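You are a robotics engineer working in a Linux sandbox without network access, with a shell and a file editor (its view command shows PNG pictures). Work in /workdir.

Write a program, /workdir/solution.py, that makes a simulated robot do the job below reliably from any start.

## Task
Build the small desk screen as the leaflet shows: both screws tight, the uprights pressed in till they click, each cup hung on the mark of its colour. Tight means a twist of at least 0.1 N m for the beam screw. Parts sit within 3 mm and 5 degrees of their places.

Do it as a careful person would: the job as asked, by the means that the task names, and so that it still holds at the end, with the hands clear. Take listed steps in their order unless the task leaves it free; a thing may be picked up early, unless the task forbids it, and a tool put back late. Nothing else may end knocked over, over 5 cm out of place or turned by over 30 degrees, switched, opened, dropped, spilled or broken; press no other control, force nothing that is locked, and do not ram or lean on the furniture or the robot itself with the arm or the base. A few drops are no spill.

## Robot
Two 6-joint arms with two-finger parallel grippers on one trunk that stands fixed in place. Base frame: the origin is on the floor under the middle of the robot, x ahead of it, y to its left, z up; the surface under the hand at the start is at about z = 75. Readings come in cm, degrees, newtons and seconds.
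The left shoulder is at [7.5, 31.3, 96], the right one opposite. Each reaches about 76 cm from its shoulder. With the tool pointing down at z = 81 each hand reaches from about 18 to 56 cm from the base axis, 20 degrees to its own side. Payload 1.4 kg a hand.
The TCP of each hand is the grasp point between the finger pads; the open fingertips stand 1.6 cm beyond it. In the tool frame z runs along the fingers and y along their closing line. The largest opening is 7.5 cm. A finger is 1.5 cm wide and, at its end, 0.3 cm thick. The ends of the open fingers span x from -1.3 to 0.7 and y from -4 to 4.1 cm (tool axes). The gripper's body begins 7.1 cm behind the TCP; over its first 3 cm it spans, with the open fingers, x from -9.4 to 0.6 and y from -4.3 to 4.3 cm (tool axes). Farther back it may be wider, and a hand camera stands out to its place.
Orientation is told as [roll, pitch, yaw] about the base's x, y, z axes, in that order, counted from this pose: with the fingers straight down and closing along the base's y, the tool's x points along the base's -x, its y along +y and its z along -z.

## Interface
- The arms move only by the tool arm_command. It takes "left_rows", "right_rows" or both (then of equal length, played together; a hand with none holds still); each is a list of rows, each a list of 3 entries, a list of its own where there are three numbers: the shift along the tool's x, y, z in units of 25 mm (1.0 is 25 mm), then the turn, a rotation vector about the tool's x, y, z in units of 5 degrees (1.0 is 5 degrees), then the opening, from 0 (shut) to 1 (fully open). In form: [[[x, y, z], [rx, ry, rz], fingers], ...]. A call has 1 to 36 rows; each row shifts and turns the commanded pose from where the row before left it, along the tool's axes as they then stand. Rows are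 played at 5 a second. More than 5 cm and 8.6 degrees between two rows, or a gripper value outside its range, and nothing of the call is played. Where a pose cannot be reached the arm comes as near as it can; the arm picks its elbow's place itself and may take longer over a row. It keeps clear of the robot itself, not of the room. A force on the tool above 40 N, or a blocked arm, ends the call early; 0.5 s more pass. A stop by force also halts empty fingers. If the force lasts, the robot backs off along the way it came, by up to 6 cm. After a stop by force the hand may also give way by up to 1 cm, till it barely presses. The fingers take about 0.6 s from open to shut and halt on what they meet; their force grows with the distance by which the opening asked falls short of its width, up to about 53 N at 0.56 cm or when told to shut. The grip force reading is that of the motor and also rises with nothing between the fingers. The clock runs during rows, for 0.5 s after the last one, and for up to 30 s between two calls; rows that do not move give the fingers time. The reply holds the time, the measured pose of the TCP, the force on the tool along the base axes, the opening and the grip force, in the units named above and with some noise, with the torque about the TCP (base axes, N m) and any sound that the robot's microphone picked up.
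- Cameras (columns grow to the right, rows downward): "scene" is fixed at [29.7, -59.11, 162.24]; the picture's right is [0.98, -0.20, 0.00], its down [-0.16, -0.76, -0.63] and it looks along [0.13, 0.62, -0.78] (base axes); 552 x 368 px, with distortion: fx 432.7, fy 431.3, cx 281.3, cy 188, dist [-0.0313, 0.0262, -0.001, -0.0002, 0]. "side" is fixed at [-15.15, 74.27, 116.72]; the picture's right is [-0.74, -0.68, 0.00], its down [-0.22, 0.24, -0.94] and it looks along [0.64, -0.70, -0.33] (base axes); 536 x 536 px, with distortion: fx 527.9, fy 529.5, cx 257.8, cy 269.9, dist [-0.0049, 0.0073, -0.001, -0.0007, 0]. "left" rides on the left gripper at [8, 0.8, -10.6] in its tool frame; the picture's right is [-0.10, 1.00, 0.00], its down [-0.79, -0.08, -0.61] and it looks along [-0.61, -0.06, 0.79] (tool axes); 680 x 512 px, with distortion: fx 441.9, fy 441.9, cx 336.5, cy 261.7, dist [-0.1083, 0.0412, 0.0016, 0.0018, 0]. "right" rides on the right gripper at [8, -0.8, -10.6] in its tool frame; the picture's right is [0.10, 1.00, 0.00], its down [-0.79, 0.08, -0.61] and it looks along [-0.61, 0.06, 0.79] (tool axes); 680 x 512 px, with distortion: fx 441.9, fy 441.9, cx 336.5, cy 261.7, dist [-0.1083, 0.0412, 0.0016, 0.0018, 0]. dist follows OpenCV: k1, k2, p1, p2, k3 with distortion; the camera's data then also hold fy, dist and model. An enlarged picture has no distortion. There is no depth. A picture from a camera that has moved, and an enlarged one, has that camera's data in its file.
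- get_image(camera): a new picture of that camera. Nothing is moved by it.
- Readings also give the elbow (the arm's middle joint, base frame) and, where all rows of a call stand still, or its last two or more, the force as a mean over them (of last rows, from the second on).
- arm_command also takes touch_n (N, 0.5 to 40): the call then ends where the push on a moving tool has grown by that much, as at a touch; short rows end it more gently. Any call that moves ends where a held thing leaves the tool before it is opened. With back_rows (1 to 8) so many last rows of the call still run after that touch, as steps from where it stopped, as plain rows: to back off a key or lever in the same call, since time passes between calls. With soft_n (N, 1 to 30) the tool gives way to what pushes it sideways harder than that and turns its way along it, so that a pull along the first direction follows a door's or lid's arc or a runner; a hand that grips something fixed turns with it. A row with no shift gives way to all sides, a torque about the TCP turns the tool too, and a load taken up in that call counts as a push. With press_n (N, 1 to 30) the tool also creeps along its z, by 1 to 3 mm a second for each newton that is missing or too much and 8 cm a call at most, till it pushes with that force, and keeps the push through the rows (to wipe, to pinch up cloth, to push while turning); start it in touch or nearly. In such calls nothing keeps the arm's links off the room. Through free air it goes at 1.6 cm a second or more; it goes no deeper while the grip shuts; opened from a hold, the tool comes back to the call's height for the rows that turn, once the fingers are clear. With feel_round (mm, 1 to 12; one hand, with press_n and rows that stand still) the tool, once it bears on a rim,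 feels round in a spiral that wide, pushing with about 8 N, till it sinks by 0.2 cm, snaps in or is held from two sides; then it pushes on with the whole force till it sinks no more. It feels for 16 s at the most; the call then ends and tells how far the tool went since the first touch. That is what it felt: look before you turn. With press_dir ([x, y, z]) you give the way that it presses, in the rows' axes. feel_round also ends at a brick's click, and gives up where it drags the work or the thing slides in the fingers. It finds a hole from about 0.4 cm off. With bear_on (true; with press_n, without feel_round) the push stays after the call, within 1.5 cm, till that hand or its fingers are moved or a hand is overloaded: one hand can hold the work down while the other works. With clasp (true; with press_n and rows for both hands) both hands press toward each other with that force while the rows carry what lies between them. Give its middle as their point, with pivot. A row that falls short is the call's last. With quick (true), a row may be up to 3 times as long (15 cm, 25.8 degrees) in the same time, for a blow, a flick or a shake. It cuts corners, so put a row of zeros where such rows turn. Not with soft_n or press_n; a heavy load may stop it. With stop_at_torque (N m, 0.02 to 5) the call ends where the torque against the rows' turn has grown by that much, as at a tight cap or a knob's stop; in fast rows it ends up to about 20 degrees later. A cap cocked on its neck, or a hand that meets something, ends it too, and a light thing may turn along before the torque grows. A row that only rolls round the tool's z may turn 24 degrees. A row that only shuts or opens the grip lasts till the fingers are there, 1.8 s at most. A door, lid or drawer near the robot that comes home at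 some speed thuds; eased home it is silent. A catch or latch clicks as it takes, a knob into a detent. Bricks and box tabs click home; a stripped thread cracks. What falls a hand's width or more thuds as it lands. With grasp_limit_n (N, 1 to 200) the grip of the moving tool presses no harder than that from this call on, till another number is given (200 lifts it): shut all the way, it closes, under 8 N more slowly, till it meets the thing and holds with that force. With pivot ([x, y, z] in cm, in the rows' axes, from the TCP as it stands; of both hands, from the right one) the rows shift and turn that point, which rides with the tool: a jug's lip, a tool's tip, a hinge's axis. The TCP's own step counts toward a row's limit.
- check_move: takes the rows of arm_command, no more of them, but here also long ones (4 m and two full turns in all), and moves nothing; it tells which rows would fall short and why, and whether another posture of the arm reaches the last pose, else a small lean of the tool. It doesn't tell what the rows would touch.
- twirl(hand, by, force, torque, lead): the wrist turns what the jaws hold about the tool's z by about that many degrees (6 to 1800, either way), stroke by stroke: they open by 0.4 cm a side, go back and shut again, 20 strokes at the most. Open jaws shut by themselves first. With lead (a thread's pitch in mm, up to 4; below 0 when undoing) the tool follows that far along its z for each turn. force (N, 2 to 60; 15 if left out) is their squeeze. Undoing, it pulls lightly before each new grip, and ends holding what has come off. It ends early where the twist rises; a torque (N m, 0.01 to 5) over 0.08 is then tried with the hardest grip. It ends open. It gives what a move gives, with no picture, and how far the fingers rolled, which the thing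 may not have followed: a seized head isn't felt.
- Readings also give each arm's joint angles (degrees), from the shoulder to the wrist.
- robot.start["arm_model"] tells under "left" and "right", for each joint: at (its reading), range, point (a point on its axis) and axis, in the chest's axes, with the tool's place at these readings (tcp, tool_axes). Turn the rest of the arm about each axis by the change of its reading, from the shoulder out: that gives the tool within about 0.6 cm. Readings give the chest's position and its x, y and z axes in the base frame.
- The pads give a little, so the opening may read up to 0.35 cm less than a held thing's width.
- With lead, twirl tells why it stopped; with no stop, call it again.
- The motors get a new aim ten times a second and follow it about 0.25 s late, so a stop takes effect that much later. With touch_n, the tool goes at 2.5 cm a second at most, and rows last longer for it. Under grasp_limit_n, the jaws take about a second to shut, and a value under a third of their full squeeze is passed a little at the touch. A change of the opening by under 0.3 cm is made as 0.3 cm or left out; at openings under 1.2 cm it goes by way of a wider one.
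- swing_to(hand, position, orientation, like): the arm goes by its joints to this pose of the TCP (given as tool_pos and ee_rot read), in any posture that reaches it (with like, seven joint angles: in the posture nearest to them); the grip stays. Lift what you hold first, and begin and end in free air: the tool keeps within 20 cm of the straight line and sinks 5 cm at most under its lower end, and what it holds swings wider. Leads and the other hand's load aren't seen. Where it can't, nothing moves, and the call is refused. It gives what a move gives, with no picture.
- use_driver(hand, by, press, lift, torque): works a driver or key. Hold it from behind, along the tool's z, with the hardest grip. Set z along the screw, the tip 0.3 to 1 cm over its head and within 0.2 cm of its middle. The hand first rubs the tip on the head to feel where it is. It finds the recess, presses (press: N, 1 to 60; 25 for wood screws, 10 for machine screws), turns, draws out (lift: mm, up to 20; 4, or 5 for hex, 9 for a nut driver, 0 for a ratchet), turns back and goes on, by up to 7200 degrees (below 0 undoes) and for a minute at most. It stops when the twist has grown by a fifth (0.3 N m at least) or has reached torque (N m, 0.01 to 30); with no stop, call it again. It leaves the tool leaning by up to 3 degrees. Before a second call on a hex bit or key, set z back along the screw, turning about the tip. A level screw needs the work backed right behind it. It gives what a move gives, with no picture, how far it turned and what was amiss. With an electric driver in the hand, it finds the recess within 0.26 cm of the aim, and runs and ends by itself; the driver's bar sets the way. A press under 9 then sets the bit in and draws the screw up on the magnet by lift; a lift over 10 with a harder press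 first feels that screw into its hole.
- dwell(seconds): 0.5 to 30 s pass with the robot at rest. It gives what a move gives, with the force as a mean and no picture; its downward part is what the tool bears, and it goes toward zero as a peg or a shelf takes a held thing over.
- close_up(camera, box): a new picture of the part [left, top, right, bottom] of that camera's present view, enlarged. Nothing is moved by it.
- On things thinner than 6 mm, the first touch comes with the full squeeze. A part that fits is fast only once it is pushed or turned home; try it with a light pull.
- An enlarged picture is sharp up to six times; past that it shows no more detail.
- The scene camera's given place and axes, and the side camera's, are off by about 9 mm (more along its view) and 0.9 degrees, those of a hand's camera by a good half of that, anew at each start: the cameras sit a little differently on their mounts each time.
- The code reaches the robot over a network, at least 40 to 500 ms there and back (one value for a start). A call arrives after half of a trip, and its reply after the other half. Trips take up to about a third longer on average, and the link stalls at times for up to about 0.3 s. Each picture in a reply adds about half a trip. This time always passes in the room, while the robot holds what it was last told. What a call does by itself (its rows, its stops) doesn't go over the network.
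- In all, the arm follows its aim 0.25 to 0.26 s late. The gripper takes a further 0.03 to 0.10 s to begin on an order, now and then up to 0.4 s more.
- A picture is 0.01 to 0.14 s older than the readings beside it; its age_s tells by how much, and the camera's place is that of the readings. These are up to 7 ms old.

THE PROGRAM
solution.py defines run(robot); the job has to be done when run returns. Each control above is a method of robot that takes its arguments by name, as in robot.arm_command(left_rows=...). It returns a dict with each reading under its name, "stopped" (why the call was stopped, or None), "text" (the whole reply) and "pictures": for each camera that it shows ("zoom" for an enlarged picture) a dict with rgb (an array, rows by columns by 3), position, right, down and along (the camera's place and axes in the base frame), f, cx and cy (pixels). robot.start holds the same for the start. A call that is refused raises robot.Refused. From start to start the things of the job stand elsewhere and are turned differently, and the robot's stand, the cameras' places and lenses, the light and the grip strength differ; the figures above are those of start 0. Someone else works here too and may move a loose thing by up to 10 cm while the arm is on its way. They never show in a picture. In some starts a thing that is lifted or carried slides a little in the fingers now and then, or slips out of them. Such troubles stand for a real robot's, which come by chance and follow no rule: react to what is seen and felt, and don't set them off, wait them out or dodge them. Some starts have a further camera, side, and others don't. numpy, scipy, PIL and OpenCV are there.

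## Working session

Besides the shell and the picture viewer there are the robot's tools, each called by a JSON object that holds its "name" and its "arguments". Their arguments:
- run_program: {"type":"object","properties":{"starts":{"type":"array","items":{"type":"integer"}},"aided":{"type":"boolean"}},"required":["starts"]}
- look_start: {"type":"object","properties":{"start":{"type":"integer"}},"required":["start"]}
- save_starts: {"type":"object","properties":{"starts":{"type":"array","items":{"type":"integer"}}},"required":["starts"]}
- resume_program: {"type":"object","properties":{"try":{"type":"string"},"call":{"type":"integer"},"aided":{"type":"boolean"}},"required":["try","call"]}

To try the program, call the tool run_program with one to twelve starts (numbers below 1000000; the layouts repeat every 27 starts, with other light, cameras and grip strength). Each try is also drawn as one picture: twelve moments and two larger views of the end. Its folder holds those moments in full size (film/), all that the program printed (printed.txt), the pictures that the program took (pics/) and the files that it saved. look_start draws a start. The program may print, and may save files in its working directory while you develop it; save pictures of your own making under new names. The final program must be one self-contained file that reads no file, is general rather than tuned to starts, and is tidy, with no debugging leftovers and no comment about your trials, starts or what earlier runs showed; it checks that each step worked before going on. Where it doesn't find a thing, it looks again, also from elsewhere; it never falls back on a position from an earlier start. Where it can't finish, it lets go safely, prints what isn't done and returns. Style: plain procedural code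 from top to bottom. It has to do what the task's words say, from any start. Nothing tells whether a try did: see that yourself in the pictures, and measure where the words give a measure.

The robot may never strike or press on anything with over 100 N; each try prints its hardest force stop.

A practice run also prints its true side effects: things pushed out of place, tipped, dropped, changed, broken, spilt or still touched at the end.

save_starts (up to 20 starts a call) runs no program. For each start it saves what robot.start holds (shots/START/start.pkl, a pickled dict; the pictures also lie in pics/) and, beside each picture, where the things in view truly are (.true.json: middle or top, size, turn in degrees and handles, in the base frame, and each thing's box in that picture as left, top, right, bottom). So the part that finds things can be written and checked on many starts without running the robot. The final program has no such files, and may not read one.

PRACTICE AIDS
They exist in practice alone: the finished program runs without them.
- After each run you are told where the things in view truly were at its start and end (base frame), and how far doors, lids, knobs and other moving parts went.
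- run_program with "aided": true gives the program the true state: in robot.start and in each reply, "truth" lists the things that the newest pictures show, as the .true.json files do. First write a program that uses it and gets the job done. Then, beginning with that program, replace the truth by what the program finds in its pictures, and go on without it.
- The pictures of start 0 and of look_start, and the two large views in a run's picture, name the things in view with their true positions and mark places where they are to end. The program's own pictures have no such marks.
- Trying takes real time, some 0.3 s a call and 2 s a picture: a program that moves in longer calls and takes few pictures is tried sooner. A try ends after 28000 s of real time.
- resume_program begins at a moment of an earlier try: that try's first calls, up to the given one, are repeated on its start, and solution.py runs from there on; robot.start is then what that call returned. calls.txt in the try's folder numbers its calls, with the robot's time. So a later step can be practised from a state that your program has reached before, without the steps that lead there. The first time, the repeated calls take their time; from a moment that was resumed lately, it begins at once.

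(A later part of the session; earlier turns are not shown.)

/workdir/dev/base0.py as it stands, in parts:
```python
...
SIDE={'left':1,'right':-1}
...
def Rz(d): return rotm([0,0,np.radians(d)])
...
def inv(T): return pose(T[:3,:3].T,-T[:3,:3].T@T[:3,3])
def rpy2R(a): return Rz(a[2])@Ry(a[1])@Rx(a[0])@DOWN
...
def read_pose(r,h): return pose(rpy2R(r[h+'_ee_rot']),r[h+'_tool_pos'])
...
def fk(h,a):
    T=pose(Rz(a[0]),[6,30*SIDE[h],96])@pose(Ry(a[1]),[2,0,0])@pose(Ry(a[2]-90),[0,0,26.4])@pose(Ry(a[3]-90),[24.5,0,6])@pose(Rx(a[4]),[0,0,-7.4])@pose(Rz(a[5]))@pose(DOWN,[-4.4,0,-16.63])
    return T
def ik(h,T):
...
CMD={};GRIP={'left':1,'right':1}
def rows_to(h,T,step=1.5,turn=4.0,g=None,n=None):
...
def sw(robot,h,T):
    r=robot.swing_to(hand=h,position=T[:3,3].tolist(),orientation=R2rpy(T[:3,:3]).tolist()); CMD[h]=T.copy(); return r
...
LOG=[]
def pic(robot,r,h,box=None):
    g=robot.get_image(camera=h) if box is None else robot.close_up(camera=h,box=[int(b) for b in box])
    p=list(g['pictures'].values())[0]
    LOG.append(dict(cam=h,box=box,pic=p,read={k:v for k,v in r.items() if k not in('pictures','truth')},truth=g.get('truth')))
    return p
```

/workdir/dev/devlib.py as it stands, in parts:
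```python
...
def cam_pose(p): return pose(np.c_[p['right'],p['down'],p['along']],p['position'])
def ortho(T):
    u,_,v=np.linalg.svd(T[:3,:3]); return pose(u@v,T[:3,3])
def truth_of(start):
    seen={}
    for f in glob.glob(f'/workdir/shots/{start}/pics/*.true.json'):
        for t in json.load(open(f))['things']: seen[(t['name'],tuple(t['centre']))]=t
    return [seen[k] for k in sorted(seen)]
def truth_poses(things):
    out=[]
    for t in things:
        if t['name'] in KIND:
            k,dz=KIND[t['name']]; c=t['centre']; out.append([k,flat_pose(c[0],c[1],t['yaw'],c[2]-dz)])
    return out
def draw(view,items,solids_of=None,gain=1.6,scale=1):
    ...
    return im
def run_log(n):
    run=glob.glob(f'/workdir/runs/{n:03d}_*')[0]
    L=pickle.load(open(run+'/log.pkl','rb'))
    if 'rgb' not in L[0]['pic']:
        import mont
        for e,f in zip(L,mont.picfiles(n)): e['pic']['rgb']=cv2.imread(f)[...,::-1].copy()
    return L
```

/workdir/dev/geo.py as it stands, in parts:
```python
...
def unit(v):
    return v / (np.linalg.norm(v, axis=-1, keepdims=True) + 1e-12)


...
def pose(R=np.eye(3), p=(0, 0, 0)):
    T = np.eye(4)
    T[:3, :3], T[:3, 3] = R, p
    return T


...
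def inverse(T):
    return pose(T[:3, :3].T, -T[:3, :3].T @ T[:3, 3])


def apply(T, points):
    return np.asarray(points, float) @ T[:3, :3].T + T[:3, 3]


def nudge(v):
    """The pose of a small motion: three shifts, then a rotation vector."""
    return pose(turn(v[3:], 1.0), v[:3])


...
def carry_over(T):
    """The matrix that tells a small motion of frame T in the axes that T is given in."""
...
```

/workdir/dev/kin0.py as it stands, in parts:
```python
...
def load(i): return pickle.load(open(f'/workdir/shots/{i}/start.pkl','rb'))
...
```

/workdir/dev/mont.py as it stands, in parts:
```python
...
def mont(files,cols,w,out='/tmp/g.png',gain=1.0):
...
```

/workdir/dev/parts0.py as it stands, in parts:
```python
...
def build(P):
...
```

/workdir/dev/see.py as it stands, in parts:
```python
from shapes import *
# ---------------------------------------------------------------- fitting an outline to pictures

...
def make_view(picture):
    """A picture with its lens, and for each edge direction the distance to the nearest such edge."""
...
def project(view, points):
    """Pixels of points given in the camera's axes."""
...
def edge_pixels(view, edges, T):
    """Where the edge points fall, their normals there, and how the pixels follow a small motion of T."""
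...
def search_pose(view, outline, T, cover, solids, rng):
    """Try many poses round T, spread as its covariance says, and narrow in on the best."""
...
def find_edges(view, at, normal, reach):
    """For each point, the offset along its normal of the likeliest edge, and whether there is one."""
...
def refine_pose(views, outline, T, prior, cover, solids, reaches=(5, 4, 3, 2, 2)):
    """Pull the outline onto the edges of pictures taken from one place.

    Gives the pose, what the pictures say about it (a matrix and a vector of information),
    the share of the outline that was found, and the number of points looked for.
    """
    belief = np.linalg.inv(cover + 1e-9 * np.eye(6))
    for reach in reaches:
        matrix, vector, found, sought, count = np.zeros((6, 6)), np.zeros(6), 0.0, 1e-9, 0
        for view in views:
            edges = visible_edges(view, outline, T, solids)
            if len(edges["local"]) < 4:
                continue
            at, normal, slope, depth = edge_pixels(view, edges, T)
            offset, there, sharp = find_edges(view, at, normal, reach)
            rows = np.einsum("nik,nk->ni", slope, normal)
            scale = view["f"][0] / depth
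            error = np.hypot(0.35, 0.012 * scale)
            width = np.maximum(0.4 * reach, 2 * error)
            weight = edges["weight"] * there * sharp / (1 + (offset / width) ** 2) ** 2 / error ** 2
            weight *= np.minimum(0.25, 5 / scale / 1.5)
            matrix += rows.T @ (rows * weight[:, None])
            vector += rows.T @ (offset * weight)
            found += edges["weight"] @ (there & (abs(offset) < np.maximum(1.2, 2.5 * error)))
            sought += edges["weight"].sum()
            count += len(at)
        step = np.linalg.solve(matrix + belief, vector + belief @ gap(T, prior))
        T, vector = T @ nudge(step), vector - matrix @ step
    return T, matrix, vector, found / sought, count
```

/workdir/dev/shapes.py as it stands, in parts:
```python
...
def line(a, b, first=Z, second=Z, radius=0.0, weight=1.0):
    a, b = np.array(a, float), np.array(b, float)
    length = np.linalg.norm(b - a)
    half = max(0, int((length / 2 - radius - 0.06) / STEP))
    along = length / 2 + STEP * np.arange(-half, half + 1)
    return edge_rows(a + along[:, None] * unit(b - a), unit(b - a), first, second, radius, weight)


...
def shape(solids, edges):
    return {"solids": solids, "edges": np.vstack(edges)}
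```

View /tmp/g.png

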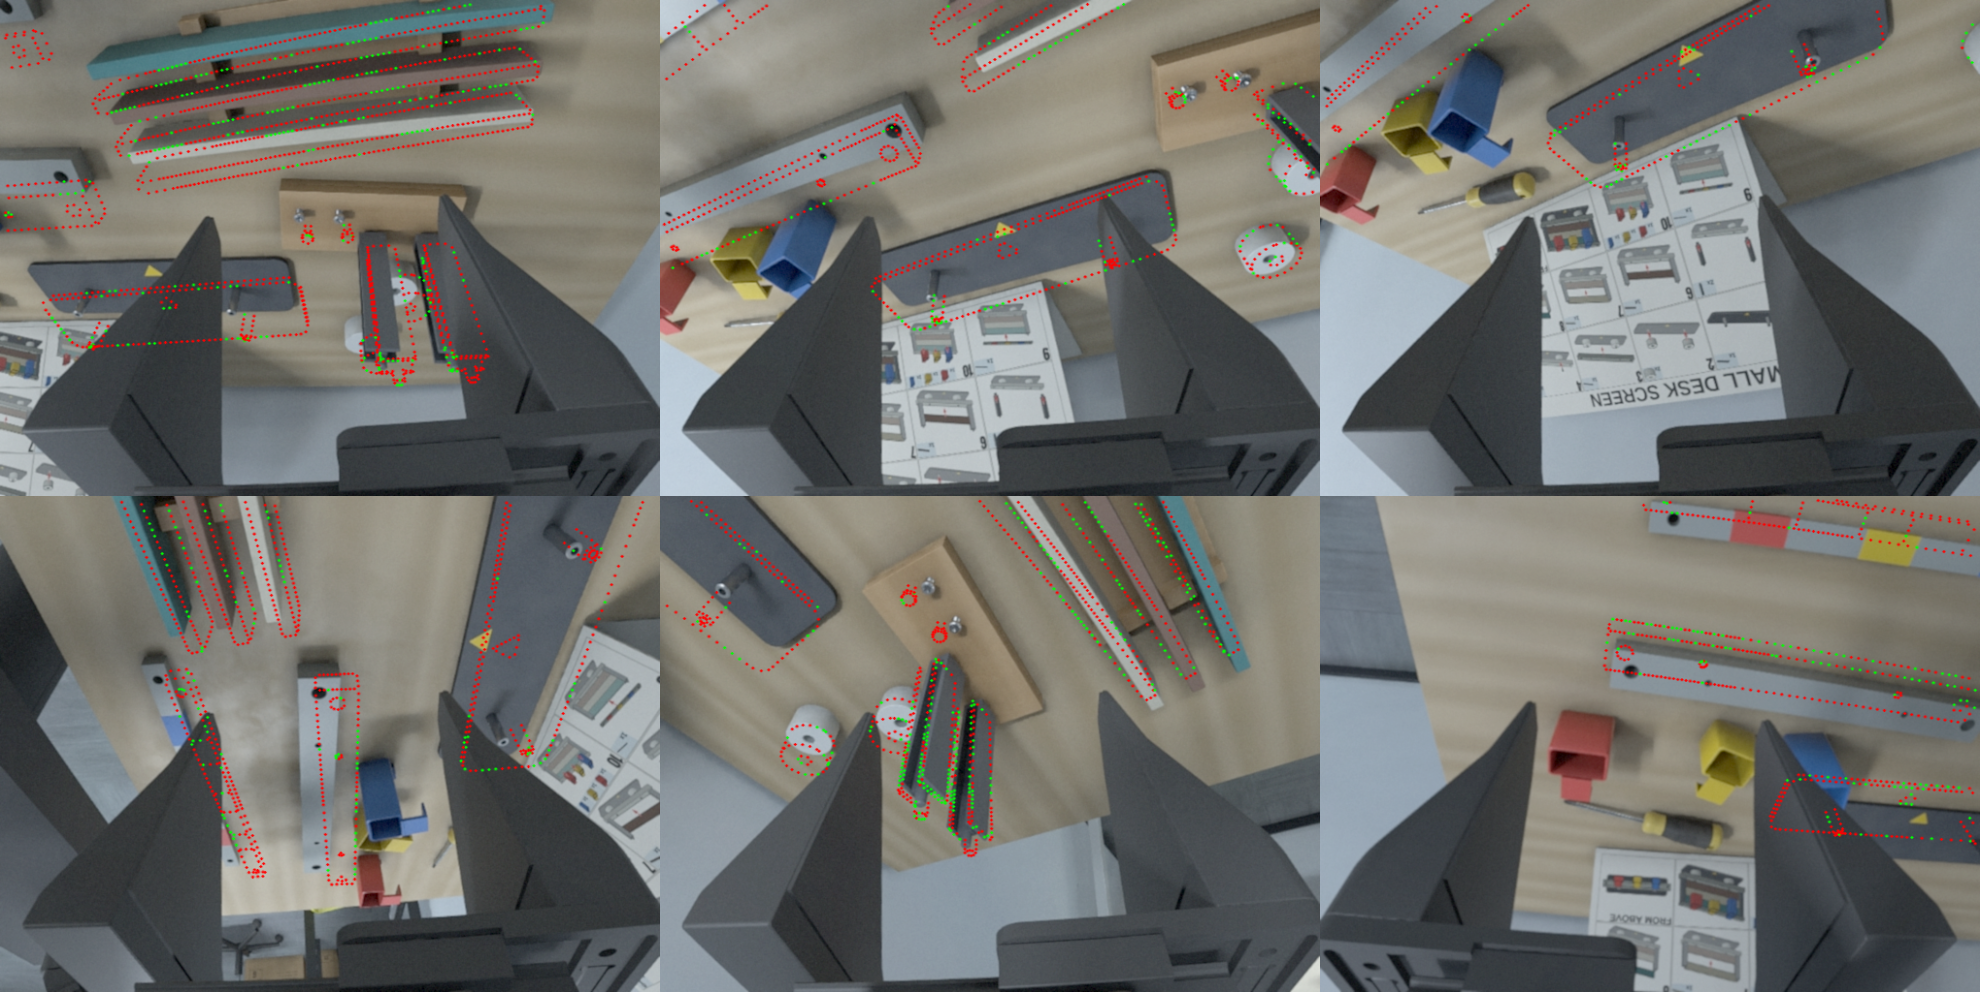

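```bash
cd /workdir/dev; cat >> devlib.py <<'EOF'
def cam_mount(h):
    s=SIDE[h]
    al=unit(np.array([-0.6093,-0.0598*s,0.7907])); ri=unit(np.array([-0.0976*s,0.9952,0])); ri=unit(ri-al*(ri@al))
    return pose(np.c_[ri,np.cross(al,ri),al],[7.955,0.782*s,-10.63])
EOF
cat > t.py <<'EOF'
from devlib import *
from scipy.optimize import least_squares
L=run_log(8); v=make_view(L[0]['pic']); M=cam_mount('left')
obs={'tip':[(-1,7.49,215,224),(1,7.49,456,203),(-1,3.81,270,219),(1,3.81,399,206)],
'kink':[(-1,7.49,189,270),(1,7.49,505,258),(-1,3.81,251,262),(1,3.81,436,258)],
'slot':[(-1,7.49,132,407),(-1,3.81,217,404)],
'o2':[(1,7.49,644,361),(1,3.81,551,372)],
'o3':[(-1,7.49,24,458),(-1,3.81,109,442)],
'far1':[(1,7.49,453,237),(1,3.81,395,235),(-1,3.81,280,245),(-1,7.49,228,250)],
'far2':[(1,7.49,500,424),(1,3.81,421,437)]}
for k,o in obs.items():
    def f(p): return np.concatenate([project(v,apply(inverse(M),[p[0],s*(op/2+p[1]),p[2]]))-[a,b] for s,op,a,b in o])
    r=least_squares(f,[0,0,0.]); print(k,r.x,r.fun)
ims=[]
for i in (0,2,4,8):
    im=L[i]['pic']['rgb'][190:,:,::-1]; im=(255*(im/255)**(1/2.2)).astype(np.uint8); im=cv2.resize(im,None,fx=1.4,fy=1.4,interpolation=cv2.INTER_CUBIC); ims.append(im); print(L[i]['cam'],L[i]['read']['left_opening'])
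cv2.imwrite('/tmp/g.png',np.vstack([np.hstack(ims[:2]),np.hstack(ims[2:])]))
EOF
python3 t.py
```

```text
tip [0.69 0.13 1.34] [ 0.37 -0.75  1.61 -0.19  0.98 -0.76 -0.08  1.43]
kink [-0.49  1.14  0.27] [ -1.15   4.3  -10.1   -7.46  -8.04   7.99  -0.3   -2.93]
slot [ 0.61  0.46 -5.47] [ 0.    0.05 -0.   -0.05]
o2 [ 0.86  2.33 -5.36] [ 0.13  1.6  -0.13 -1.6 ]
o3 [ 0.62  2.42 -6.42] [-0.16 -7.29  0.13  7.12]
far1 [-0.44  0.01  1.34] [-1.18 -4.22  0.84  2.13  0.65  1.38 -0.68  0.8 ]
far2 [-1.5  -0.09 -5.11] [ 0.28  3.69 -0.24 -3.71]
left 7.49
left 3.81
left 1.08
left 0.0
```

View /tmp/g.png

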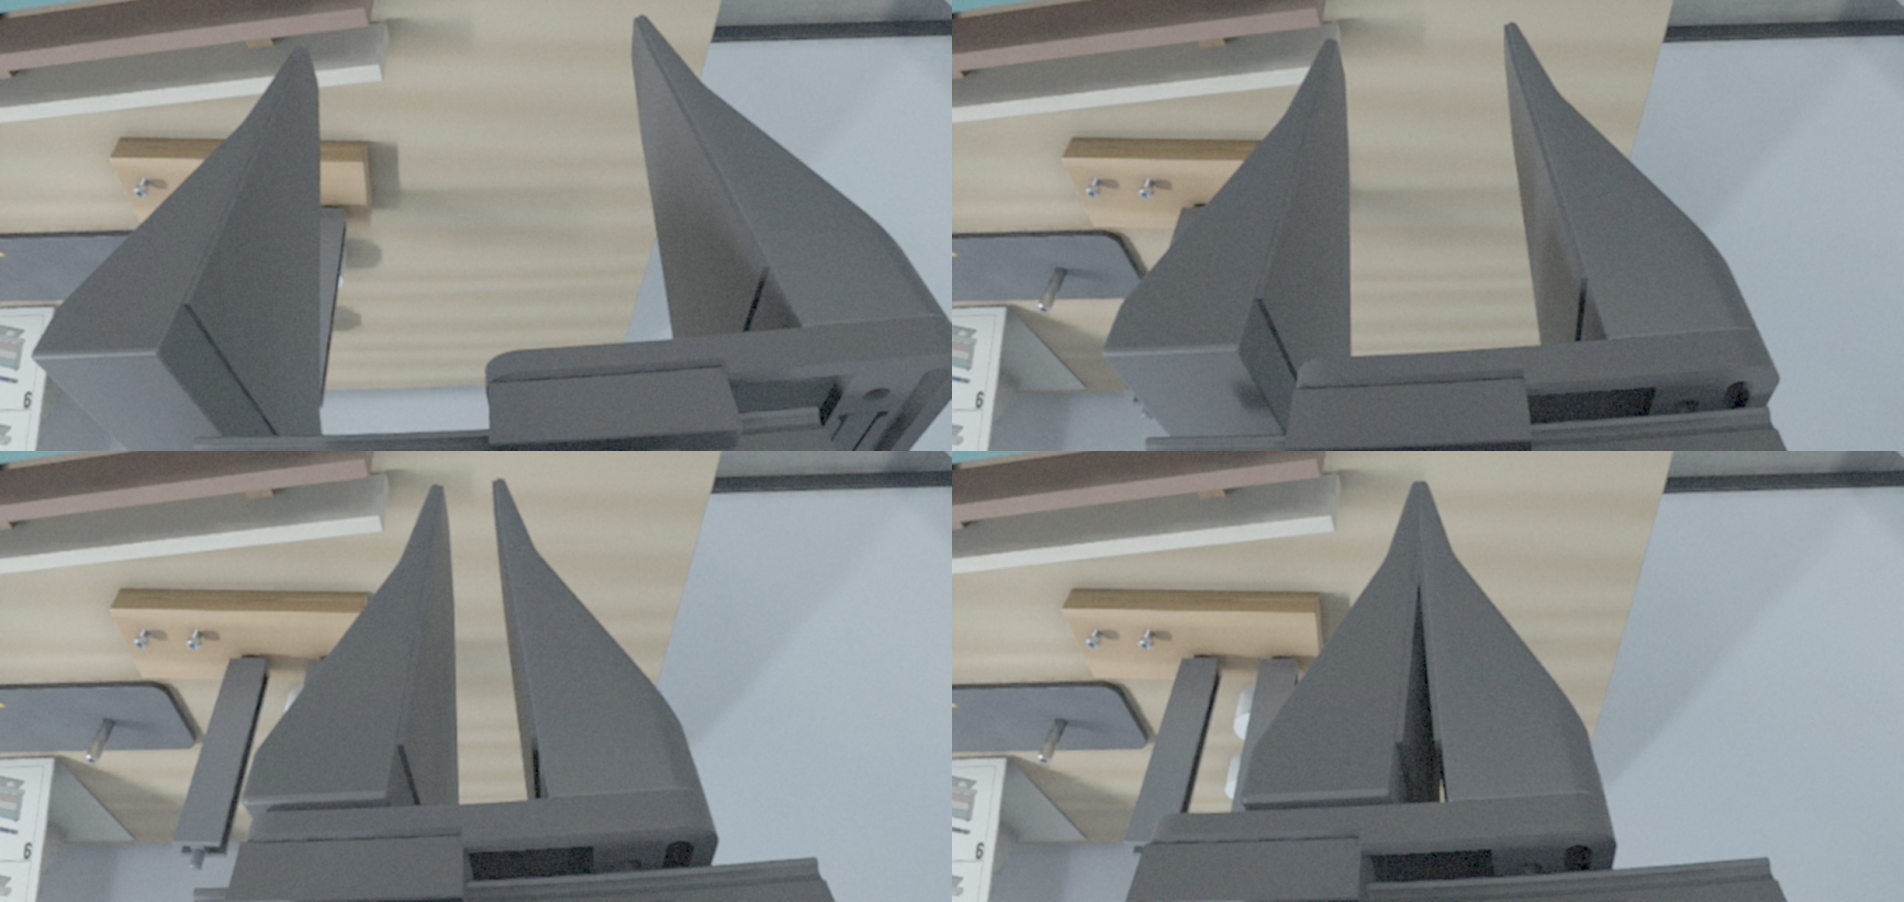

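```bash
cd /workdir/dev; cat base0.py > ../solution.py; cat >> ../solution.py <<'EOF'
def run(robot):
    r=robot.start
    for h in SIDE: CMD[h]=read_pose(r,h)
    rng=np.random.default_rng(int(abs(r['left_tool_pos'][0]*100)))
    for h in SIDE:
        s=SIDE[h]; sw(robot,h,pose(rpy2R([0,8,0]),[24,30*s,97]))
    for o in (0.5,0.15,1):
        r=robot.arm_command(left_rows=[[[0,0,0],[0,0,0],o]]*4,right_rows=[[[0,0,0],[0,0,0],o]]*4)
        for h in SIDE: pic(robot,r,h)
    for h in SIDE:
        s=SIDE[h]; k=0
        while k<16:
            p=np.array([rng.uniform(22,48),rng.uniform(-8,38)*s,rng.uniform(92,104)])
            R=rpy2R([rng.uniform(-30,30),rng.uniform(-35,25),0])@Rz(rng.uniform(-130,130))
            T=pose(R,p); q,m=ik(h,T)
            if m<4: continue
            C=T@cam_mount(h); d=C[:3,:3]@[0,-0.25,1]
            if d[2]>-0.5: continue
            hit=C[:3,3]+d*(76-C[2,3])/d[2]
            if not(30<hit[0]<58 and -22<hit[1]<35): continue
            if p[0]>36 and p[1]>15 and p[2]<101: continue
            if k and abs(p-last).max()>25: continue
            try: sw(robot,h,T)
            except robot.Refused: continue
            last=p
            r=robot.dwell(seconds=0.7); pic(robot,r,h); k+=1
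            if k%5==0:
                for sg in (1,-1):
                    q2=q+sg*np.array([3,2,-2,3,3,4]); 
                    rows=rows_to(h,fk(h,q2),n=4)+rows_to(h,T,n=4)+rows_to(h,T,n=2)
                    r=robot.arm_command(**{h+'_rows':rows}); pic(robot,r,h)
        sw(robot,h,pose(rpy2R([0,0,0]),[25,40*s,100]))
    for e in LOG: e['pic']={k:v for k,v in e['pic'].items() if k!='rgb'}
    pickle.dump(LOG,open('log.pkl','wb'))
EOF
```

```text
(no output)
```

{"name": "run_program", "arguments": {"starts": [0,1,2,8], "aided": true}}

```text
start 0: the program ran to its end; ended at 128 s after 133 calls; force stops 0; side effects: none; picture: runs/009_start0/film.png
truly, at the start (base frame, cm): screen foot middle [61.5, 7.0, 77.4], turned -90.0 degrees; round spacer middle [72.6, 31.4, 76.5], turned -164.0 degrees; round spacer middle [63.0, 36.4, 76.5], turned -167.0 degrees; short beam middle [42.4, -13.1, 76.2], turned -84.0 degrees; felt slat middle [34.7, 29.9, 77.8], turned -92.0 degrees; felt slat middle [38.5, 29.8, 77.8], turned -92.0 degrees; felt slat middle [30.9, 30.0, 77.8], turned -92.0 degrees; top rail middle [33.5, -12.7, 75.7], turned -92.0 degrees; pen cup middle [53.1, -14.9, 79.4], turned -84.0 degrees; clip cup middle [52.9, -22.1, 77.7], turned -92.0 degrees; note cup middle [52.6, -33.1, 78.4], turned -83.0 degrees; beam screw middle [49.5, 32.5, 77.2], turned 172.0 degrees; grooved upright middle [53.8, 41.5, 84.5], turned -98.0 degrees; beam screw middle [49.0, 28.5, 77.2], turned 172.0 degrees; grooved upright middle [53.0, 35.5, 84.5], turned -98.0 degrees; slat rest middle [34.7, 29.9, 76.0], turned -92.0 degrees
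truly, at the end (base frame, cm): screen foot middle [61.5, 7.0, 77.4], turned -90.0 degrees; round spacer middle [72.6, 31.4, 76.5], turned -164.0 degrees; round spacer middle [63.0, 36.4, 76.5], turned -167.0 degrees; short beam middle [42.4, -13.1, 76.2], turned -84.0 degrees; felt slat middle [34.7, 29.9, 77.8], turned -92.0 degrees; felt slat middle [38.5, 29.8, 77.8], turned -92.0 degrees; felt slat middle [30.9, 30.0, 77.8], turned -92.0 degrees; top rail middle [33.5, -12.7, 75.7], turned -92.0 degrees; pen cup middle [53.1, -14.9, 79.4], turned -84.0 degrees; clip cup middle [52.9, -22.1, 77.7], turned -92.0 degrees; note cup middle [52.6, -33.1, 78.4], turned -83.0 degrees; beam screw middle [49.5, 32.5, 77.2], turned 172.0 degrees; grooved upright middle [53.8, 41.5, 84.5], turned -98.0 degrees; beam screw middle [49.0, 28.5, 77.2], turned 172.0 degrees; grooved upright middle [53.0, 35.5, 84.5], turned -98.0 degrees; slat rest middle [34.7, 29.9, 76.0], turned -92.0 degrees

start 1: the program ran to its end; ended at 141 s after 133 calls; force stops 0; side effects: none; picture: runs/009_start1/film.png
truly, at the start (base frame, cm): screen foot middle [61.5, 7.0, 77.4], turned -90.0 degrees; round spacer middle [72.4, 26.9, 76.5], turned -145.0 degrees; round spacer middle [61.0, 28.6, 76.5], turned -175.0 degrees; short beam middle [40.6, -14.1, 76.2], turned -87.0 degrees; felt slat middle [33.6, 26.3, 77.8], turned -98.0 degrees; felt slat middle [37.4, 25.8, 77.8], turned -98.0 degrees; felt slat middle [29.8, 26.8, 77.8], turned -98.0 degrees; top rail middle [30.8, -11.2, 75.7], turned -103.0 degrees; pen cup middle [49.2, -10.2, 79.4], turned -74.0 degrees; clip cup middle [49.7, -20.4, 77.7], turned -70.0 degrees; note cup middle [53.5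, -29.9, 78.4], turned -74.0 degrees; beam screw middle [48.8, 26.0, 77.2], turned 179.0 degrees; grooved upright middle [51.9, 35.5, 84.5], turned -91.0 degrees; beam screw middle [48.8, 22.0, 77.2], turned 179.0 degrees; grooved upright middle [51.8, 29.5, 84.5], turned -91.0 degrees; slat rest middle [33.6, 26.3, 76.0], turned -98.0 degrees
truly, at the end (base frame, cm): screen foot middle [61.5, 7.0, 77.4], turned -90.0 degrees; round spacer middle [72.4, 26.9, 76.5], turned -145.0 degrees; round spacer middle [61.0, 28.6, 76.5], turned -175.0 degrees; short beam middle [40.6, -14.1, 76.2], turned -87.0 degrees; felt slat middle [33.6, 26.3, 77.8], turned -98.0 degrees; felt slat middle [37.4, 25.8, 77.8], turned -98.0 degrees; felt slat middle [29.8, 26.8, 77.8], turned -98.0 degrees; top rail middle [30.8, -11.2, 75.7], turned -103.0 degrees; pen cup middle [49.2, -10.2, 79.4], turned -74.0 degrees; clip cup middle [49.7, -20.4, 77.7], turned -70.0 degrees; note cup middle [53.5, -29.9, 78.4], turned -74.0 degrees; beam screw middle [48.8, 26.0, 77.2], turned 179.0 degrees; grooved upright middle [51.9, 35.5, 84.5], turned -91.0 degrees; beam screw middle [48.8, 22.0, 77.2], turned 179.0 degrees; grooved upright middle [51.8, 29.5, 84.5], turned -91.0 degrees; slat rest middle [33.6, 26.3, 76.0], turned -98.0 degrees

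start 2: the program ran to its end; ended at 162 s after 133 calls; force stops 0; side effects: none; picture: runs/009_start2/film.png
truly, at the start (base frame, cm): screen foot middle [61.5, 7.0, 77.4], turned -90.0 degrees; round spacer middle [72.6, 29.4, 76.5], turned -151.0 degrees; round spacer middle [59.9, 32.9, 76.5], turned 162.0 degrees; short beam middle [40.9, -20.2, 76.2], turned -86.0 degrees; felt slat middle [34.2, 32.0, 77.8], turned -83.0 degrees; felt slat middle [38.0, 32.5, 77.8], turned -83.0 degrees; felt slat middle [30.4, 31.6, 77.8], turned -83.0 degrees; top rail middle [32.9, -6.9, 75.7], turned -94.0 degrees; pen cup middle [50.9, -9.2, 79.4], turned -81.0 degrees; clip cup middle [51.2, -18.2, 77.7], turned -94.0 degrees; note cup middle [51.1, -32.6, 78.4], turned -89.0 degrees; beam screw middle [49.5, 30.5, 77.2], turned 180.0 degrees; grooved upright middle [52.5, 40.0, 84.5], turned -90.0 degrees; beam screw middle [49.5, 26.5, 77.2], turned 180.0 degrees; grooved upright middle [52.5, 34.0, 84.5], turned -90.0 degrees; slat rest middle [34.2, 32.0, 76.0], turned -83.0 degrees
truly, at the end (base frame, cm): screen foot middle [61.5, 7.0, 77.4], turned -90.0 degrees; round spacer middle [72.6, 29.4, 76.5], turned -151.0 degrees; round spacer middle [59.9, 32.9, 76.5], turned 162.0 degrees; short beam middle [40.9, -20.2, 76.2], turned -86.0 degrees; felt slat middle [34.2, 32.0, 77.8], turned -83.0 degrees; felt slat middle [38.0, 32.5, 77.8], turned -83.0 degrees; felt slat middle [30.4, 31.6, 77.8], turned -83.0 degrees; top rail middle [32.9, -6.9, 75.7], turned -94.0 degrees; pen cup middle [50.9, -9.2, 79.4], turned -81.0 degrees; clip cup middle [51.2, -18.2, 77.7], turned -94.0 degrees; note cup middle [51.1, -32.6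, 78.4], turned -89.0 degrees; beam screw middle [49.5, 30.5, 77.2], turned 180.0 degrees; grooved upright middle [52.5, 40.0, 84.5], turned -90.0 degrees; beam screw middle [49.5, 26.5, 77.2], turned 180.0 degrees; grooved upright middle [52.5, 34.0, 84.5], turned -90.0 degrees; slat rest middle [34.2, 32.0, 76.0], turned -83.0 degrees

start 8: the program ran to its end; ended at 155 s after 133 calls; force stops 0; side effects: none; picture: runs/009_start8/film.png
truly, at the start (base frame, cm): screen foot middle [61.5, 7.0, 77.4], turned -90.0 degrees; round spacer middle [62.2, 32.3, 76.5], turned 158.0 degrees; round spacer middle [67.6, 44.8, 76.5], turned 157.0 degrees; short beam middle [42.0, -9.9, 76.2], turned -95.0 degrees; felt slat middle [35.3, 30.0, 77.8], turned -82.0 degrees; felt slat middle [39.1, 30.5, 77.8], turned -82.0 degrees; felt slat middle [31.5, 29.4, 77.8], turned -82.0 degrees; top rail middle [32.8, -17.3, 75.7], turned -84.0 degrees; pen cup middle [51.3, -13.6, 79.4], turned -94.0 degrees; clip cup middle [51.4, -22.8, 77.7], turned -89.0 degrees; note cup middle [53.6, -34.5, 78.4], turned -97.0 degrees; beam screw middle [49.0, 32.7, 77.2], turned -177.0 degrees; grooved upright middle [51.4, 42.4, 84.5], turned -87.0 degrees; beam screw middle [49.2, 28.7, 77.2], turned -177.0 degrees; grooved upright middle [51.7, 36.4, 84.5], turned -87.0 degrees; slat rest middle [35.3, 30.0, 76.0], turned -82.0 degrees
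truly, at the end (base frame, cm): screen foot middle [61.5, 7.0, 77.4], turned -90.0 degrees; round spacer middle [62.2, 32.3, 76.5], turned 158.0 degrees; round spacer middle [67.6, 44.8, 76.5], turned 157.0 degrees; short beam middle [42.0, -9.9, 76.2], turned -95.0 degrees; felt slat middle [35.3, 30.0, 77.8], turned -82.0 degrees; felt slat middle [39.1, 30.5, 77.8], turned -82.0 degrees; felt slat middle [31.5, 29.4, 77.8], turned -82.0 degrees; top rail middle [32.8, -17.3, 75.7], turned -84.0 degrees; pen cup middle [51.3, -13.6, 79.4], turned -94.0 degrees; clip cup middle [51.4, -22.8, 77.7], turned -89.0 degrees; note cup middle [53.6, -34.5, 78.4], turned -97.0 degrees; beam screw middle [49.0, 32.7, 77.2], turned -177.0 degrees; grooved upright middle [51.4, 42.4, 84.5], turned -87.0 degrees; beam screw middle [49.2, 28.7, 77.2], turned -177.0 degrees; grooved upright middle [51.7, 36.4, 84.5], turned -87.0 degrees; slat rest middle [35.3, 30.0, 76.0], turned -82.0 degrees
```

```bash
ls /workdir/runs
```

```text
002_start7
003_start0
004_start4
005_start4
006_start4
007_start6
008_start4
009_start0
009_start1
009_start2
009_start8
```

```bash
cd /workdir/dev; python3 - <<'EOF'
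import re
s=open('devlib.py').read()
s=s.replace('''def run_log(n):
    run=glob.glob(f'/workdir/runs/{n:03d}_*')[0]''','''def run_dir(n,st=None): return glob.glob(f'/workdir/runs/{n:03d}_start{"*" if st is None else st}')[0]
def picfiles(run): return sorted([f for f in glob.glob(f'{run}/pics/*.png') if '/000_' not in f],key=lambda f:int(f.split('/')[-1].split('_')[0]))
def run_log(n,st=None):
    run=run_dir(n,st)''').replace("mont.picfiles(n)","picfiles(run)").replace("        import mont\n","")
open('devlib.py','w').write(s)
EOF
cat > fing.py <<'EOF'
from devlib import *
from scipy.optimize import least_squares
import mont
L=run_log(8); v=make_view(L[0]['pic']); M=cam_mount('left')
off=[(0,0),(952,0),(0,451)]; ops=[7.49,3.81,1.08]
picks={'Ao':(-1,[[(297,47),(240,128),(62,312),(35,355)],[(1330,40),(1293,113),(1124,305),(1104,351)],[(434,486),(406,555),(258,752),(245,800)]]),
'Ai':(-1,[[(307,52),(318,90),(322,330)],[(1338,43),(1346,85),(1350,335)],[(443,487),(450,540),(459,790)]]),
'Bo':(1,[[(645,17),(712,93),(885,232),(950,318)],[(1514,24),(1560,95),(1718,245),(1750,328)],[(503,480),(540,555),(675,710),(700,790)]]),
'Bi':(1,[[(634,22),(633,55),(670,325)],[(1505,28),(1507,65),(1539,333)],[(493,482),(497,540),(528,790)]]),
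'bar':(1,[[(520,350),(940,318)],[(1320,360),(1750,328)],[(270,810),(700,790)]])}
V={}
for k,(s,ps) in picks.items():
    V[k]=[]
    for j in range(len(ps[0])):
        def f(p): return np.concatenate([project(v,apply(inverse(M),[p[0],s*(op/2+p[1]),p[2]]))-[(q[j][0]-o[0])/1.4,(q[j][1]-o[1])/1.4+190] for q,o,op in zip(ps,off,ops)])
        r=least_squares(f,[0,0,0.]); V[k].append(r.x); print(k,r.x,abs(r.fun).max())
    V[k]=np.array(V[k])
def outline(V,h,op):
    rows=[]
    for k,p in V.items():
        s=picks[k][0]*SIDE[h]; q=p*[1,s,1]+[0,s*op/2,0]
        rows+=[line(q[i],q[i+1],X,X) for i in range(len(q)-1)]
    return shape([],rows)
data=[]
for (n,st),ids in [((8,4),[0,1,2,3,4,6])]+[((9,s),range(6)) for s in (0,1,2,8)]:
    L=run_log(n,st)
    for i in ids:
        e=L[i]
        if e['box'] is None: data.append((st,e['cam'],e['read'][e['cam']+'_opening'],make_view(e['pic'])))
for st in range(20):
    d=pickle.load(open(f'/workdir/shots/{st}/start.pkl','rb'))
    for h in HANDS: data.append((st,h,d[h+'_opening'],make_view(d['pictures'][h])))
for d in data: d[3].pop('rgb0',None)
keys=sorted(set((d[0],d[1]) for d in data)); rng=np.random.default_rng(0)
cov=np.diag([0.35]*3+[0.4]*3)**2
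mounts={k:cam_mount(k[1]) for k in keys}
for it in range(6):
    # mounts
    info={}
    for k in keys:
        T=inverse(mounts[k]); 
        A=carry_over(cam_mount(k[1])); C=A@cov@A.T
        ds=[d for d in data if (d[0],d[1])==k]
        if it in(0,2): T=search_pose(ds[0][3],outline(V,k[1],ds[0][2]),inverse(cam_mount(k[1])),C,[],rng)
        mounts[k]=inverse(T)
    for inner in range(4):
        names=[(k,i,j) for k in V for i in range(len(V[k])) for j in range(3)]
        N=len(names)+6*len(keys); H=np.zeros((N,N)); b=np.zeros(N); res=[]
        for st,h,op,vw in data:
            T=inverse(mounts[(st,h)]); o=outline(V,h,op); ki=len(names)+6*keys.index((st,h))
            base=0
            for k,p in V.items():
                s=picks[k][0]*SIDE[h]; q=p*[1,s,1]+[0,s*op/2,0]
                for i in range(len(q)-1):
                    t=np.linspace(0.08,0.92,int(4+np.linalg.norm(q[i+1]-q[i])*3)); loc=q[i]+t[:,None]*(q[i+1]-q[i])
                    at,nn,sl,dep=edge_pixels(vw,dict(local=loc,tangent=np.tile(unit(q[i+1]-q[i]),(len(t),1))),T)
                    ok=(at>5).all(1)&(at<vw['size']-6).all(1)
                    offs,there,sharp=find_edges(vw,at,nn,6 if it<2 else 3)
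                    w=ok*there*sharp/(1+(offs/(2 if it<2 else 0.8))**2)**2
                    J=np.zeros((len(t),N)); r6=np.einsum('nik,nk->ni',sl,nn); J[:,ki:ki+6]=r6
                    J[:,base+3*i:base+3*i+3]=r6[:,:3]*[1,s,1]*(1-t[:,None]); J[:,base+3*i+3:base+3*i+6]=r6[:,:3]*[1,s,1]*t[:,None]
                    H+=J.T@(J*w[:,None]); b+=J.T@(offs*w); res+=list(offs[ok&there])
                base+=3*len(q)
        for i,k in enumerate(keys):
            sl=slice(len(names)+6*i,len(names)+6*i+6); A=carry_over(cam_mount(k[1])); I=np.linalg.inv(A@cov@A.T)
            H[sl,sl]+=I; b[sl]+=I@gap(inverse(mounts[k]),inverse(cam_mount(k[1])))
        H[:len(names),:len(names)]+=np.eye(len(names))*10
        # slide along the edges is not seen: damp it
        d=np.linalg.solve(H,b)
        for (k,i,j),x in zip(names,d): V[k][i,j]+=x
        for i,k in enumerate(keys): mounts[k]=inverse(inverse(mounts[k])@nudge(d[len(names)+6*i:len(names)+6*i+6]))
    print(it,np.median(np.abs(res)),np.mean(np.abs(res)<0.7))
for k in V: print(k,V[k].round(3).tolist())
E=np.array([gap(cam_mount(k[1]),mounts[k]) for k in keys]); print(E.mean(0),E.std(0)); 
for k,e in zip(keys,E):
    if k[0] in(0,1,2,4,8): print(k,e)
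pickle.dump((V,mounts),open('fing.pkl','wb'))
mont.mont([draw(d[3],[(outline(V,d[1],d[2]),inverse(mounts[(d[0],d[1])]))]) for d in [data[i] for i in (0,3,8,9,40,45)]],3,600)
EOF
python3 fing.py
```

```text
Ao [0.7  0.21 1.3 ] 1.5249111991421387
Ao [ 1.08  0.49 -1.81] 4.476113889649639
Ao [ 0.55  2.53 -5.46] 2.014316458487883
Ao [ 0.63  2.49 -6.25] 0.7175056589314863
Ai [0.57 0.03 1.36] 1.4549421245306462
Ai [-0.61  0.02  1.22] 4.306905836409044
Ai [-4.68  0.22 -2.83] 5.487115895162731
Bo [0.65 0.24 1.4 ] 0.647454210355022
Bo [ 0.78  0.79 -1.57] 2.537838798335713
Bo [ 0.31  2.55 -4.83] 3.9742221731522136
Bo [ 0.7   2.38 -6.46] 4.319548564864363
Bi [0.53 0.02 1.48] 0.9983572787605794
Bi [-0.43  0.01  1.16] 10.166567426413593
Bi [-4.77  0.27 -3.  ] 1.6489207868112317
bar [ 0.9  -3.07 -6.59] 2.6839661772081627
bar [ 0.39  2.49 -6.28] 2.288974664077614
0 0.1803213616957969 0.9180327868852459
1 0.17870586920216064 0.9131826365273055
2 0.17234368460797275 0.9011528822055138
3 0.16239488290181317 0.9095252314123619
4 0.1603678285500944 0.9110042092603728
5 0.15823398228174146 0.9128081779915814
Ao [[0.666, 0.388, 1.322], [0.691, 0.803, -1.14], [0.705, 2.542, -5.354], [0.683, 2.561, -6.247]]
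Ai [[0.527, 0.073, 1.668], [-0.675, 0.028, 1.452], [-4.519, 0.225, -2.992]]
Bo [[0.654, 0.277, 1.41], [0.682, 0.712, -1.135], [0.669, 2.31, -4.931], [0.425, 2.485, -6.505]]
Bi [[0.344, -0.044, 1.906], [-1.248, -0.071, 0.695], [-4.667, 0.158, -3.113]]
bar [[0.747, -3.091, -6.349], [0.679, 2.467, -6.29]]
[-0.04 -0.   -0.   -0.    0.04  0.03] [0.36 0.35 0.48 0.29 0.27 0.24]
(0, 'left') [ 0.34  0.12 -0.2  -0.14  0.3   0.16]
(0, 'right') [-0.25 -0.43  0.22  0.28  0.43  0.33]
(1, 'left') [ 0.07  0.02 -0.2  -0.23  0.02 -0.06]
(1, 'right') [ 0.25  0.   -0.08 -0.08 -0.05 -0.17]
(2, 'left') [ 0.02  0.5  -0.12 -0.21  0.24 -0.17]
(2, 'right') [-0.58 -0.53  0.28 -0.39  0.42  0.01]
(4, 'left') [-0.02 -0.03  0.13  0.26 -0.02  0.32]
(4, 'right') [ 0.15 -0.29  0.11  0.39 -0.57  0.25]
(8, 'left') [-0.39 -0.07  0.08  0.03  0.32 -0.2 ]
(8, 'right') [ 0.15 -0.2   0.95 -0.26 -0.32 -0.37]
```

View /tmp/g.png

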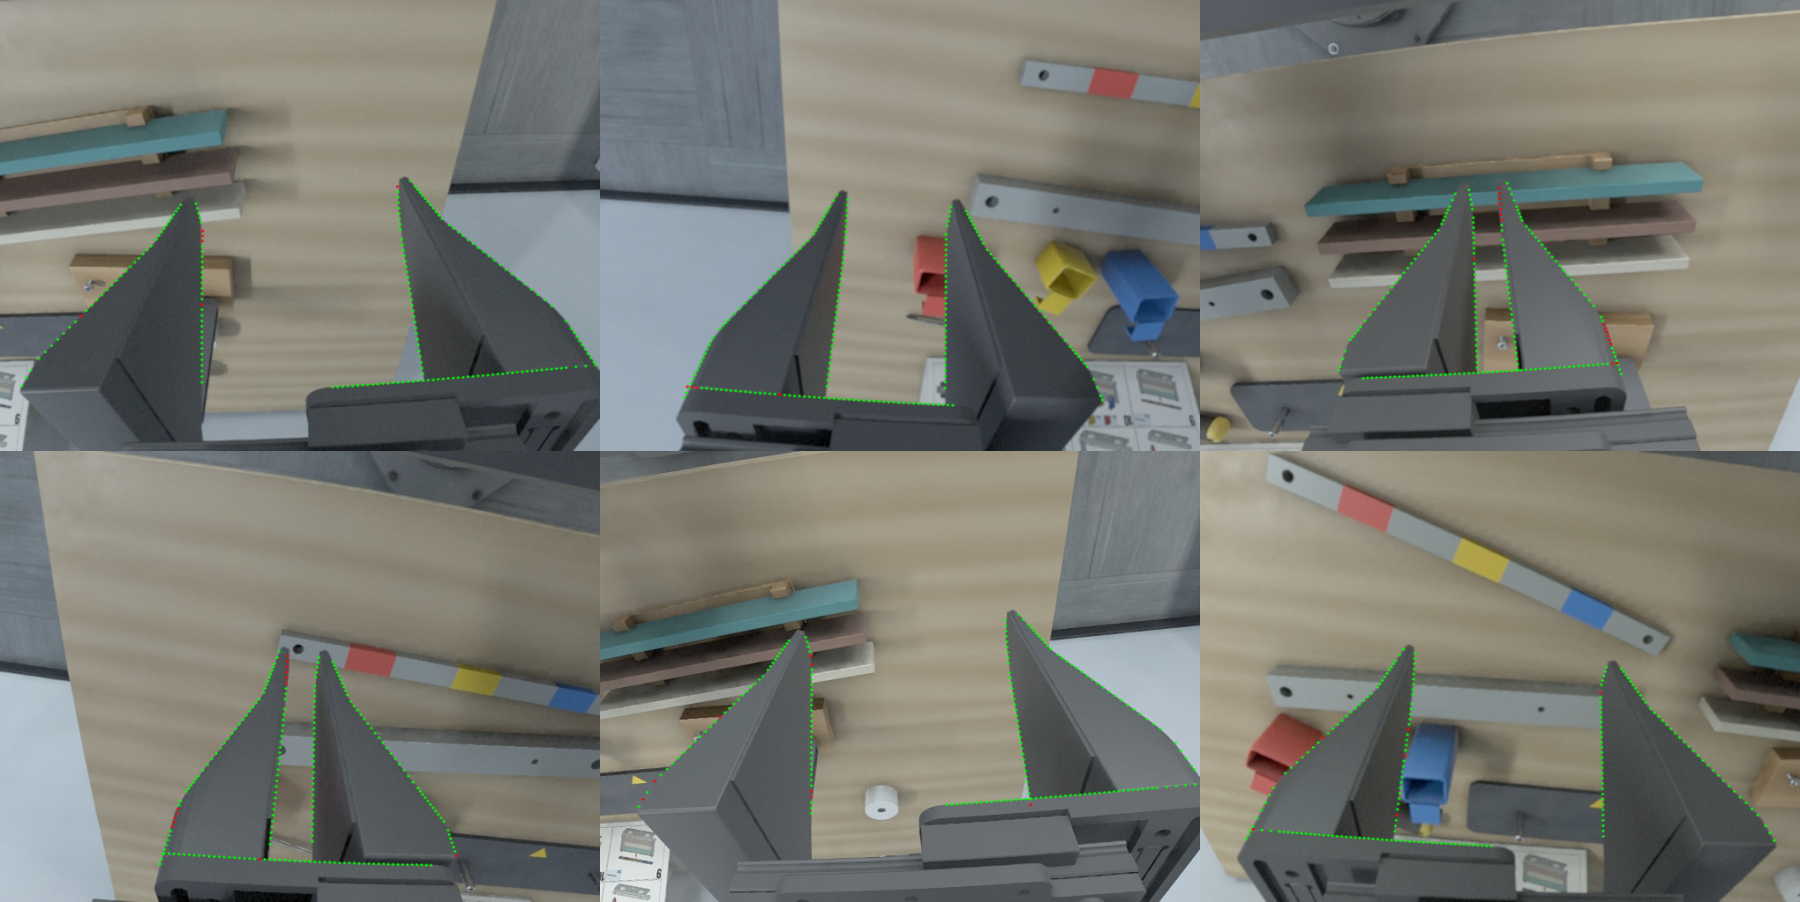

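```bash
cd /workdir/dev; cat >> devlib.py <<'EOF'
FINGERS=pickle.load(open('/workdir/dev/fing.pkl','rb'))
def finger_mask(view,h,op,mount):
    V=FINGERS[0]; s=SIDE[h]; m=np.zeros(view['rgb'].shape[:2],np.uint8); Ti=inverse(mount)
    def px(p,sg):
        q=np.array(p)*[1,sg*s,1]+[0,sg*s*op/2,0]; q=np.vstack([np.linspace(q[i],q[i+1],6) for i in range(len(q)-1)])
        return project(view,apply(Ti,q))
    for o,i,sg in(('Ao','Ai',-1),('Bo','Bi',1)):
        cv2.fillPoly(m,[px(np.vstack([V[o],[[0.6,2.6,-7.2],[-9,0.3,-7.2]],V[i][::-1]]),sg).astype(np.int32)],1)
    cv2.fillPoly(m,[px([[0.7,-9,-6.3],[0.7,6,-6.3],[0.7,6,-9],[0.7,-9,-9],[0.7,-9,-6.3]],1).astype(np.int32)],1)
    k=int(0.12*view['f'][0]/13)+2
    view['free']=cv2.dilate(m,np.ones((2*k+1,2*k+1),np.uint8))==0
def merged(items):
    E=[];sol=[]
    for o,T in items:
        e=o['edges'].copy(); e[:,:3]=apply(T,e[:,:3])
        for a in(3,6,9): e[:,a:a+3]=e[:,a:a+3]@T[:3,:3].T
        E.append(e); sol+=[(T,)+s for s in o['solids']]
    return dict(solids=[],edges=np.vstack(E)),sol
EOF
cat > ba.py <<'EOF'
from devlib import *
import parts0,sys,mont
P=dict(parts0.P); S=parts0.build(P); rng=np.random.default_rng(0)
def load(n,st):
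    L=run_log(n,st); W=truth_poses(truth_of(st))
    u=[T for k,T in W if k=='upright']
    W=[w for w in W if w[0]!='block']
    c=(u[0][:3,3]+u[1][:3,3])/2; R=u[0][:3,:3]; b=c+R@[3.65,-1.5,0]
    o,sol=merged([(S[k],T) for k,T in W]); views=[]
    for e in L:
        h=e['cam']; v=make_view(e['pic']); op=e['read'][h+'_opening']; M=FINGERS[1][(st,h)]
        finger_mask(v,h,op,M); v['e']={k:x for k,x in e.items() if k!='pic'}; v['C0']=ortho(cam_pose(e['pic'])); v['M']=M
        if e['box'] is not None:
            v['share']=views[-1].get('share',len(views)-1); v.pop('reach'); views.append(v); continue
        C=v['C0']@inverse(cam_mount(h))@M
        for sd,sa in((0.8,3.0),(0.4,0.6)):
            A=carry_over(C@inverse(M)); cov=A@np.diag([sd]*3+[sa]*3)**2@A.T
            best=None
            for k in range(3 if sa>1 else 1):
                T=search_pose(v,o,inverse(C),cov,[(inverse(C)@s[0],)+s[1:] for s in sol],rng)
                T,I,b,share,cnt=refine_pose([v],o,T,inverse(C),cov,[(T@s[0],)+s[1:] for s in sol])
                if best is None or share>best[1]: best=(T,share,cnt)
            C=inverse(best[0])
        v['C']=C; v['q']=best[1:]; v.pop('reach'); views.append(v)
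    for v in views:
        v['rgb']=v['rgb'].astype(np.uint8); v['smooth']=v['smooth'].astype(np.float16)
    print(n,st,' '.join(f"{v['q'][0]:.2f}/{v['q'][1]}" for v in views if 'q' in v))
    return dict(W=W,views=views)
for n,st in [(5,4),(4,4),(9,0),(9,1),(9,2),(9,8)][int(sys.argv[1])::2]:
    pickle.dump(load(n,st),open(f'/tmp/ba_{n}_{st}.pkl','wb'))
EOF
export OMP_NUM_THREADS=1 OPENBLAS_NUM_THREADS=1; time (python3 ba.py 0 & python3 ba.py 1; wait)
```

```text
5 4 0.84/1213 0.78/583 0.87/575 0.88/246 0.89/46 0.89/551 0.87/804 0.81/362 0.89/493 1.00/111 0.86/559
9 0 0.90/682 0.91/400 0.92/710 0.88/377 0.92/665 0.92/378 0.92/612 0.85/943 0.87/857 0.89/348 0.82/845 0.83/787 0.84/766 0.91/427 0.86/1018 0.80/1097 0.88/712 0.93/440 0.91/424 0.94/423 0.83/961 0.90/702 0.91/635 0.83/748 0.84/630 0.82/601 0.84/633 0.94/380 0.84/497 0.85/700 0.92/524 0.83/928 0.84/918 0.84/904 0.84/793 0.92/473 0.90/654 0.83/692 0.83/706 0.93/547 0.93/548 0.94/516 0.92/473 0.90/676 0.88/694 0.86/583 0.86/664 0.86/723 0.86/756 0.91/497
9 2 0.89/706 0.86/372 0.88/701 0.87/396 0.87/745 0.88/375 0.84/353 0.89/454 0.84/466 0.83/645 0.82/467 0.82/455 0.74/438 0.80/365 0.90/938 0.77/449 0.87/652 0.88/449 0.90/451 0.88/433 0.85/514 0.90/636 0.93/719 0.89/580 0.85/839 0.85/648 0.85/776 0.89/629 0.92/351 0.83/675 0.89/396 0.80/761 0.85/553 0.87/561 0.85/503 0.87/392 0.90/294 0.80/749 0.85/477 0.80/714 0.80/840 0.77/765 0.78/439 0.78/634 0.84/375 0.78/927 0.72/718 0.76/667 0.74/677 0.79/670
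4 4 0.93/433 0.89/313 0.91/558 0.87/327 0.91/458 0.88/319 0.91/342 0.87/261 0.86/1005 0.80/579 0.88/560 0.87/249 0.96/45 0.90/562 0.86/386 0.82/791 0.84/902 0.90/894 0.87/496 0.89/486 0.92/186 0.87/574 0.76/471 0.89/232 0.87/592 0.79/545 1.00/114 0.91/545 0.84/445 0.88/225
9 1 0.93/804 0.89/413 0.94/832 0.88/387 0.91/804 0.88/444 0.90/483 0.91/941 0.82/862 0.90/280 0.87/630 0.87/684 0.87/616 0.88/604 0.89/578 0.90/481 0.86/901 0.88/475 0.88/461 0.88/446 0.86/760 0.92/440 0.77/624 0.90/595 0.88/1095 0.91/1083 0.90/1058 0.81/589 0.91/483 0.92/699 0.89/785 0.88/755 0.95/398 0.92/246 0.90/414 0.95/383 0.89/283 0.91/857 0.89/853 0.91/782 0.91/800 0.90/757 0.90/350 0.92/953 0.82/764 0.90/615 0.82/804 0.82/821 0.82/826 0.90/414
9 8 0.96/726 0.90/383 0.96/702 0.89/435 0.94/558 0.91/403 0.93/545 0.94/738 0.93/431 0.87/405 0.99/246 0.93/322 0.92/281 0.88/752 0.93/965 0.94/546 0.85/624 0.89/586 0.90/606 0.88/571 0.90/640 0.84/799 0.88/970 0.90/652 0.88/916 0.89/914 0.85/739 0.93/833 0.91/477 0.93/723 0.97/404 0.91/548 0.85/681 0.88/670 0.85/664 0.89/537 0.85/424 0.89/691 0.84/594 0.92/382 0.90/434 0.92/373 0.91/741 0.94/517 0.87/560 0.94/364 0.92/599 0.94/627 0.91/586 0.93/370
real	0m57.537s
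user	1m45.549s
sys	0m2.789s
```

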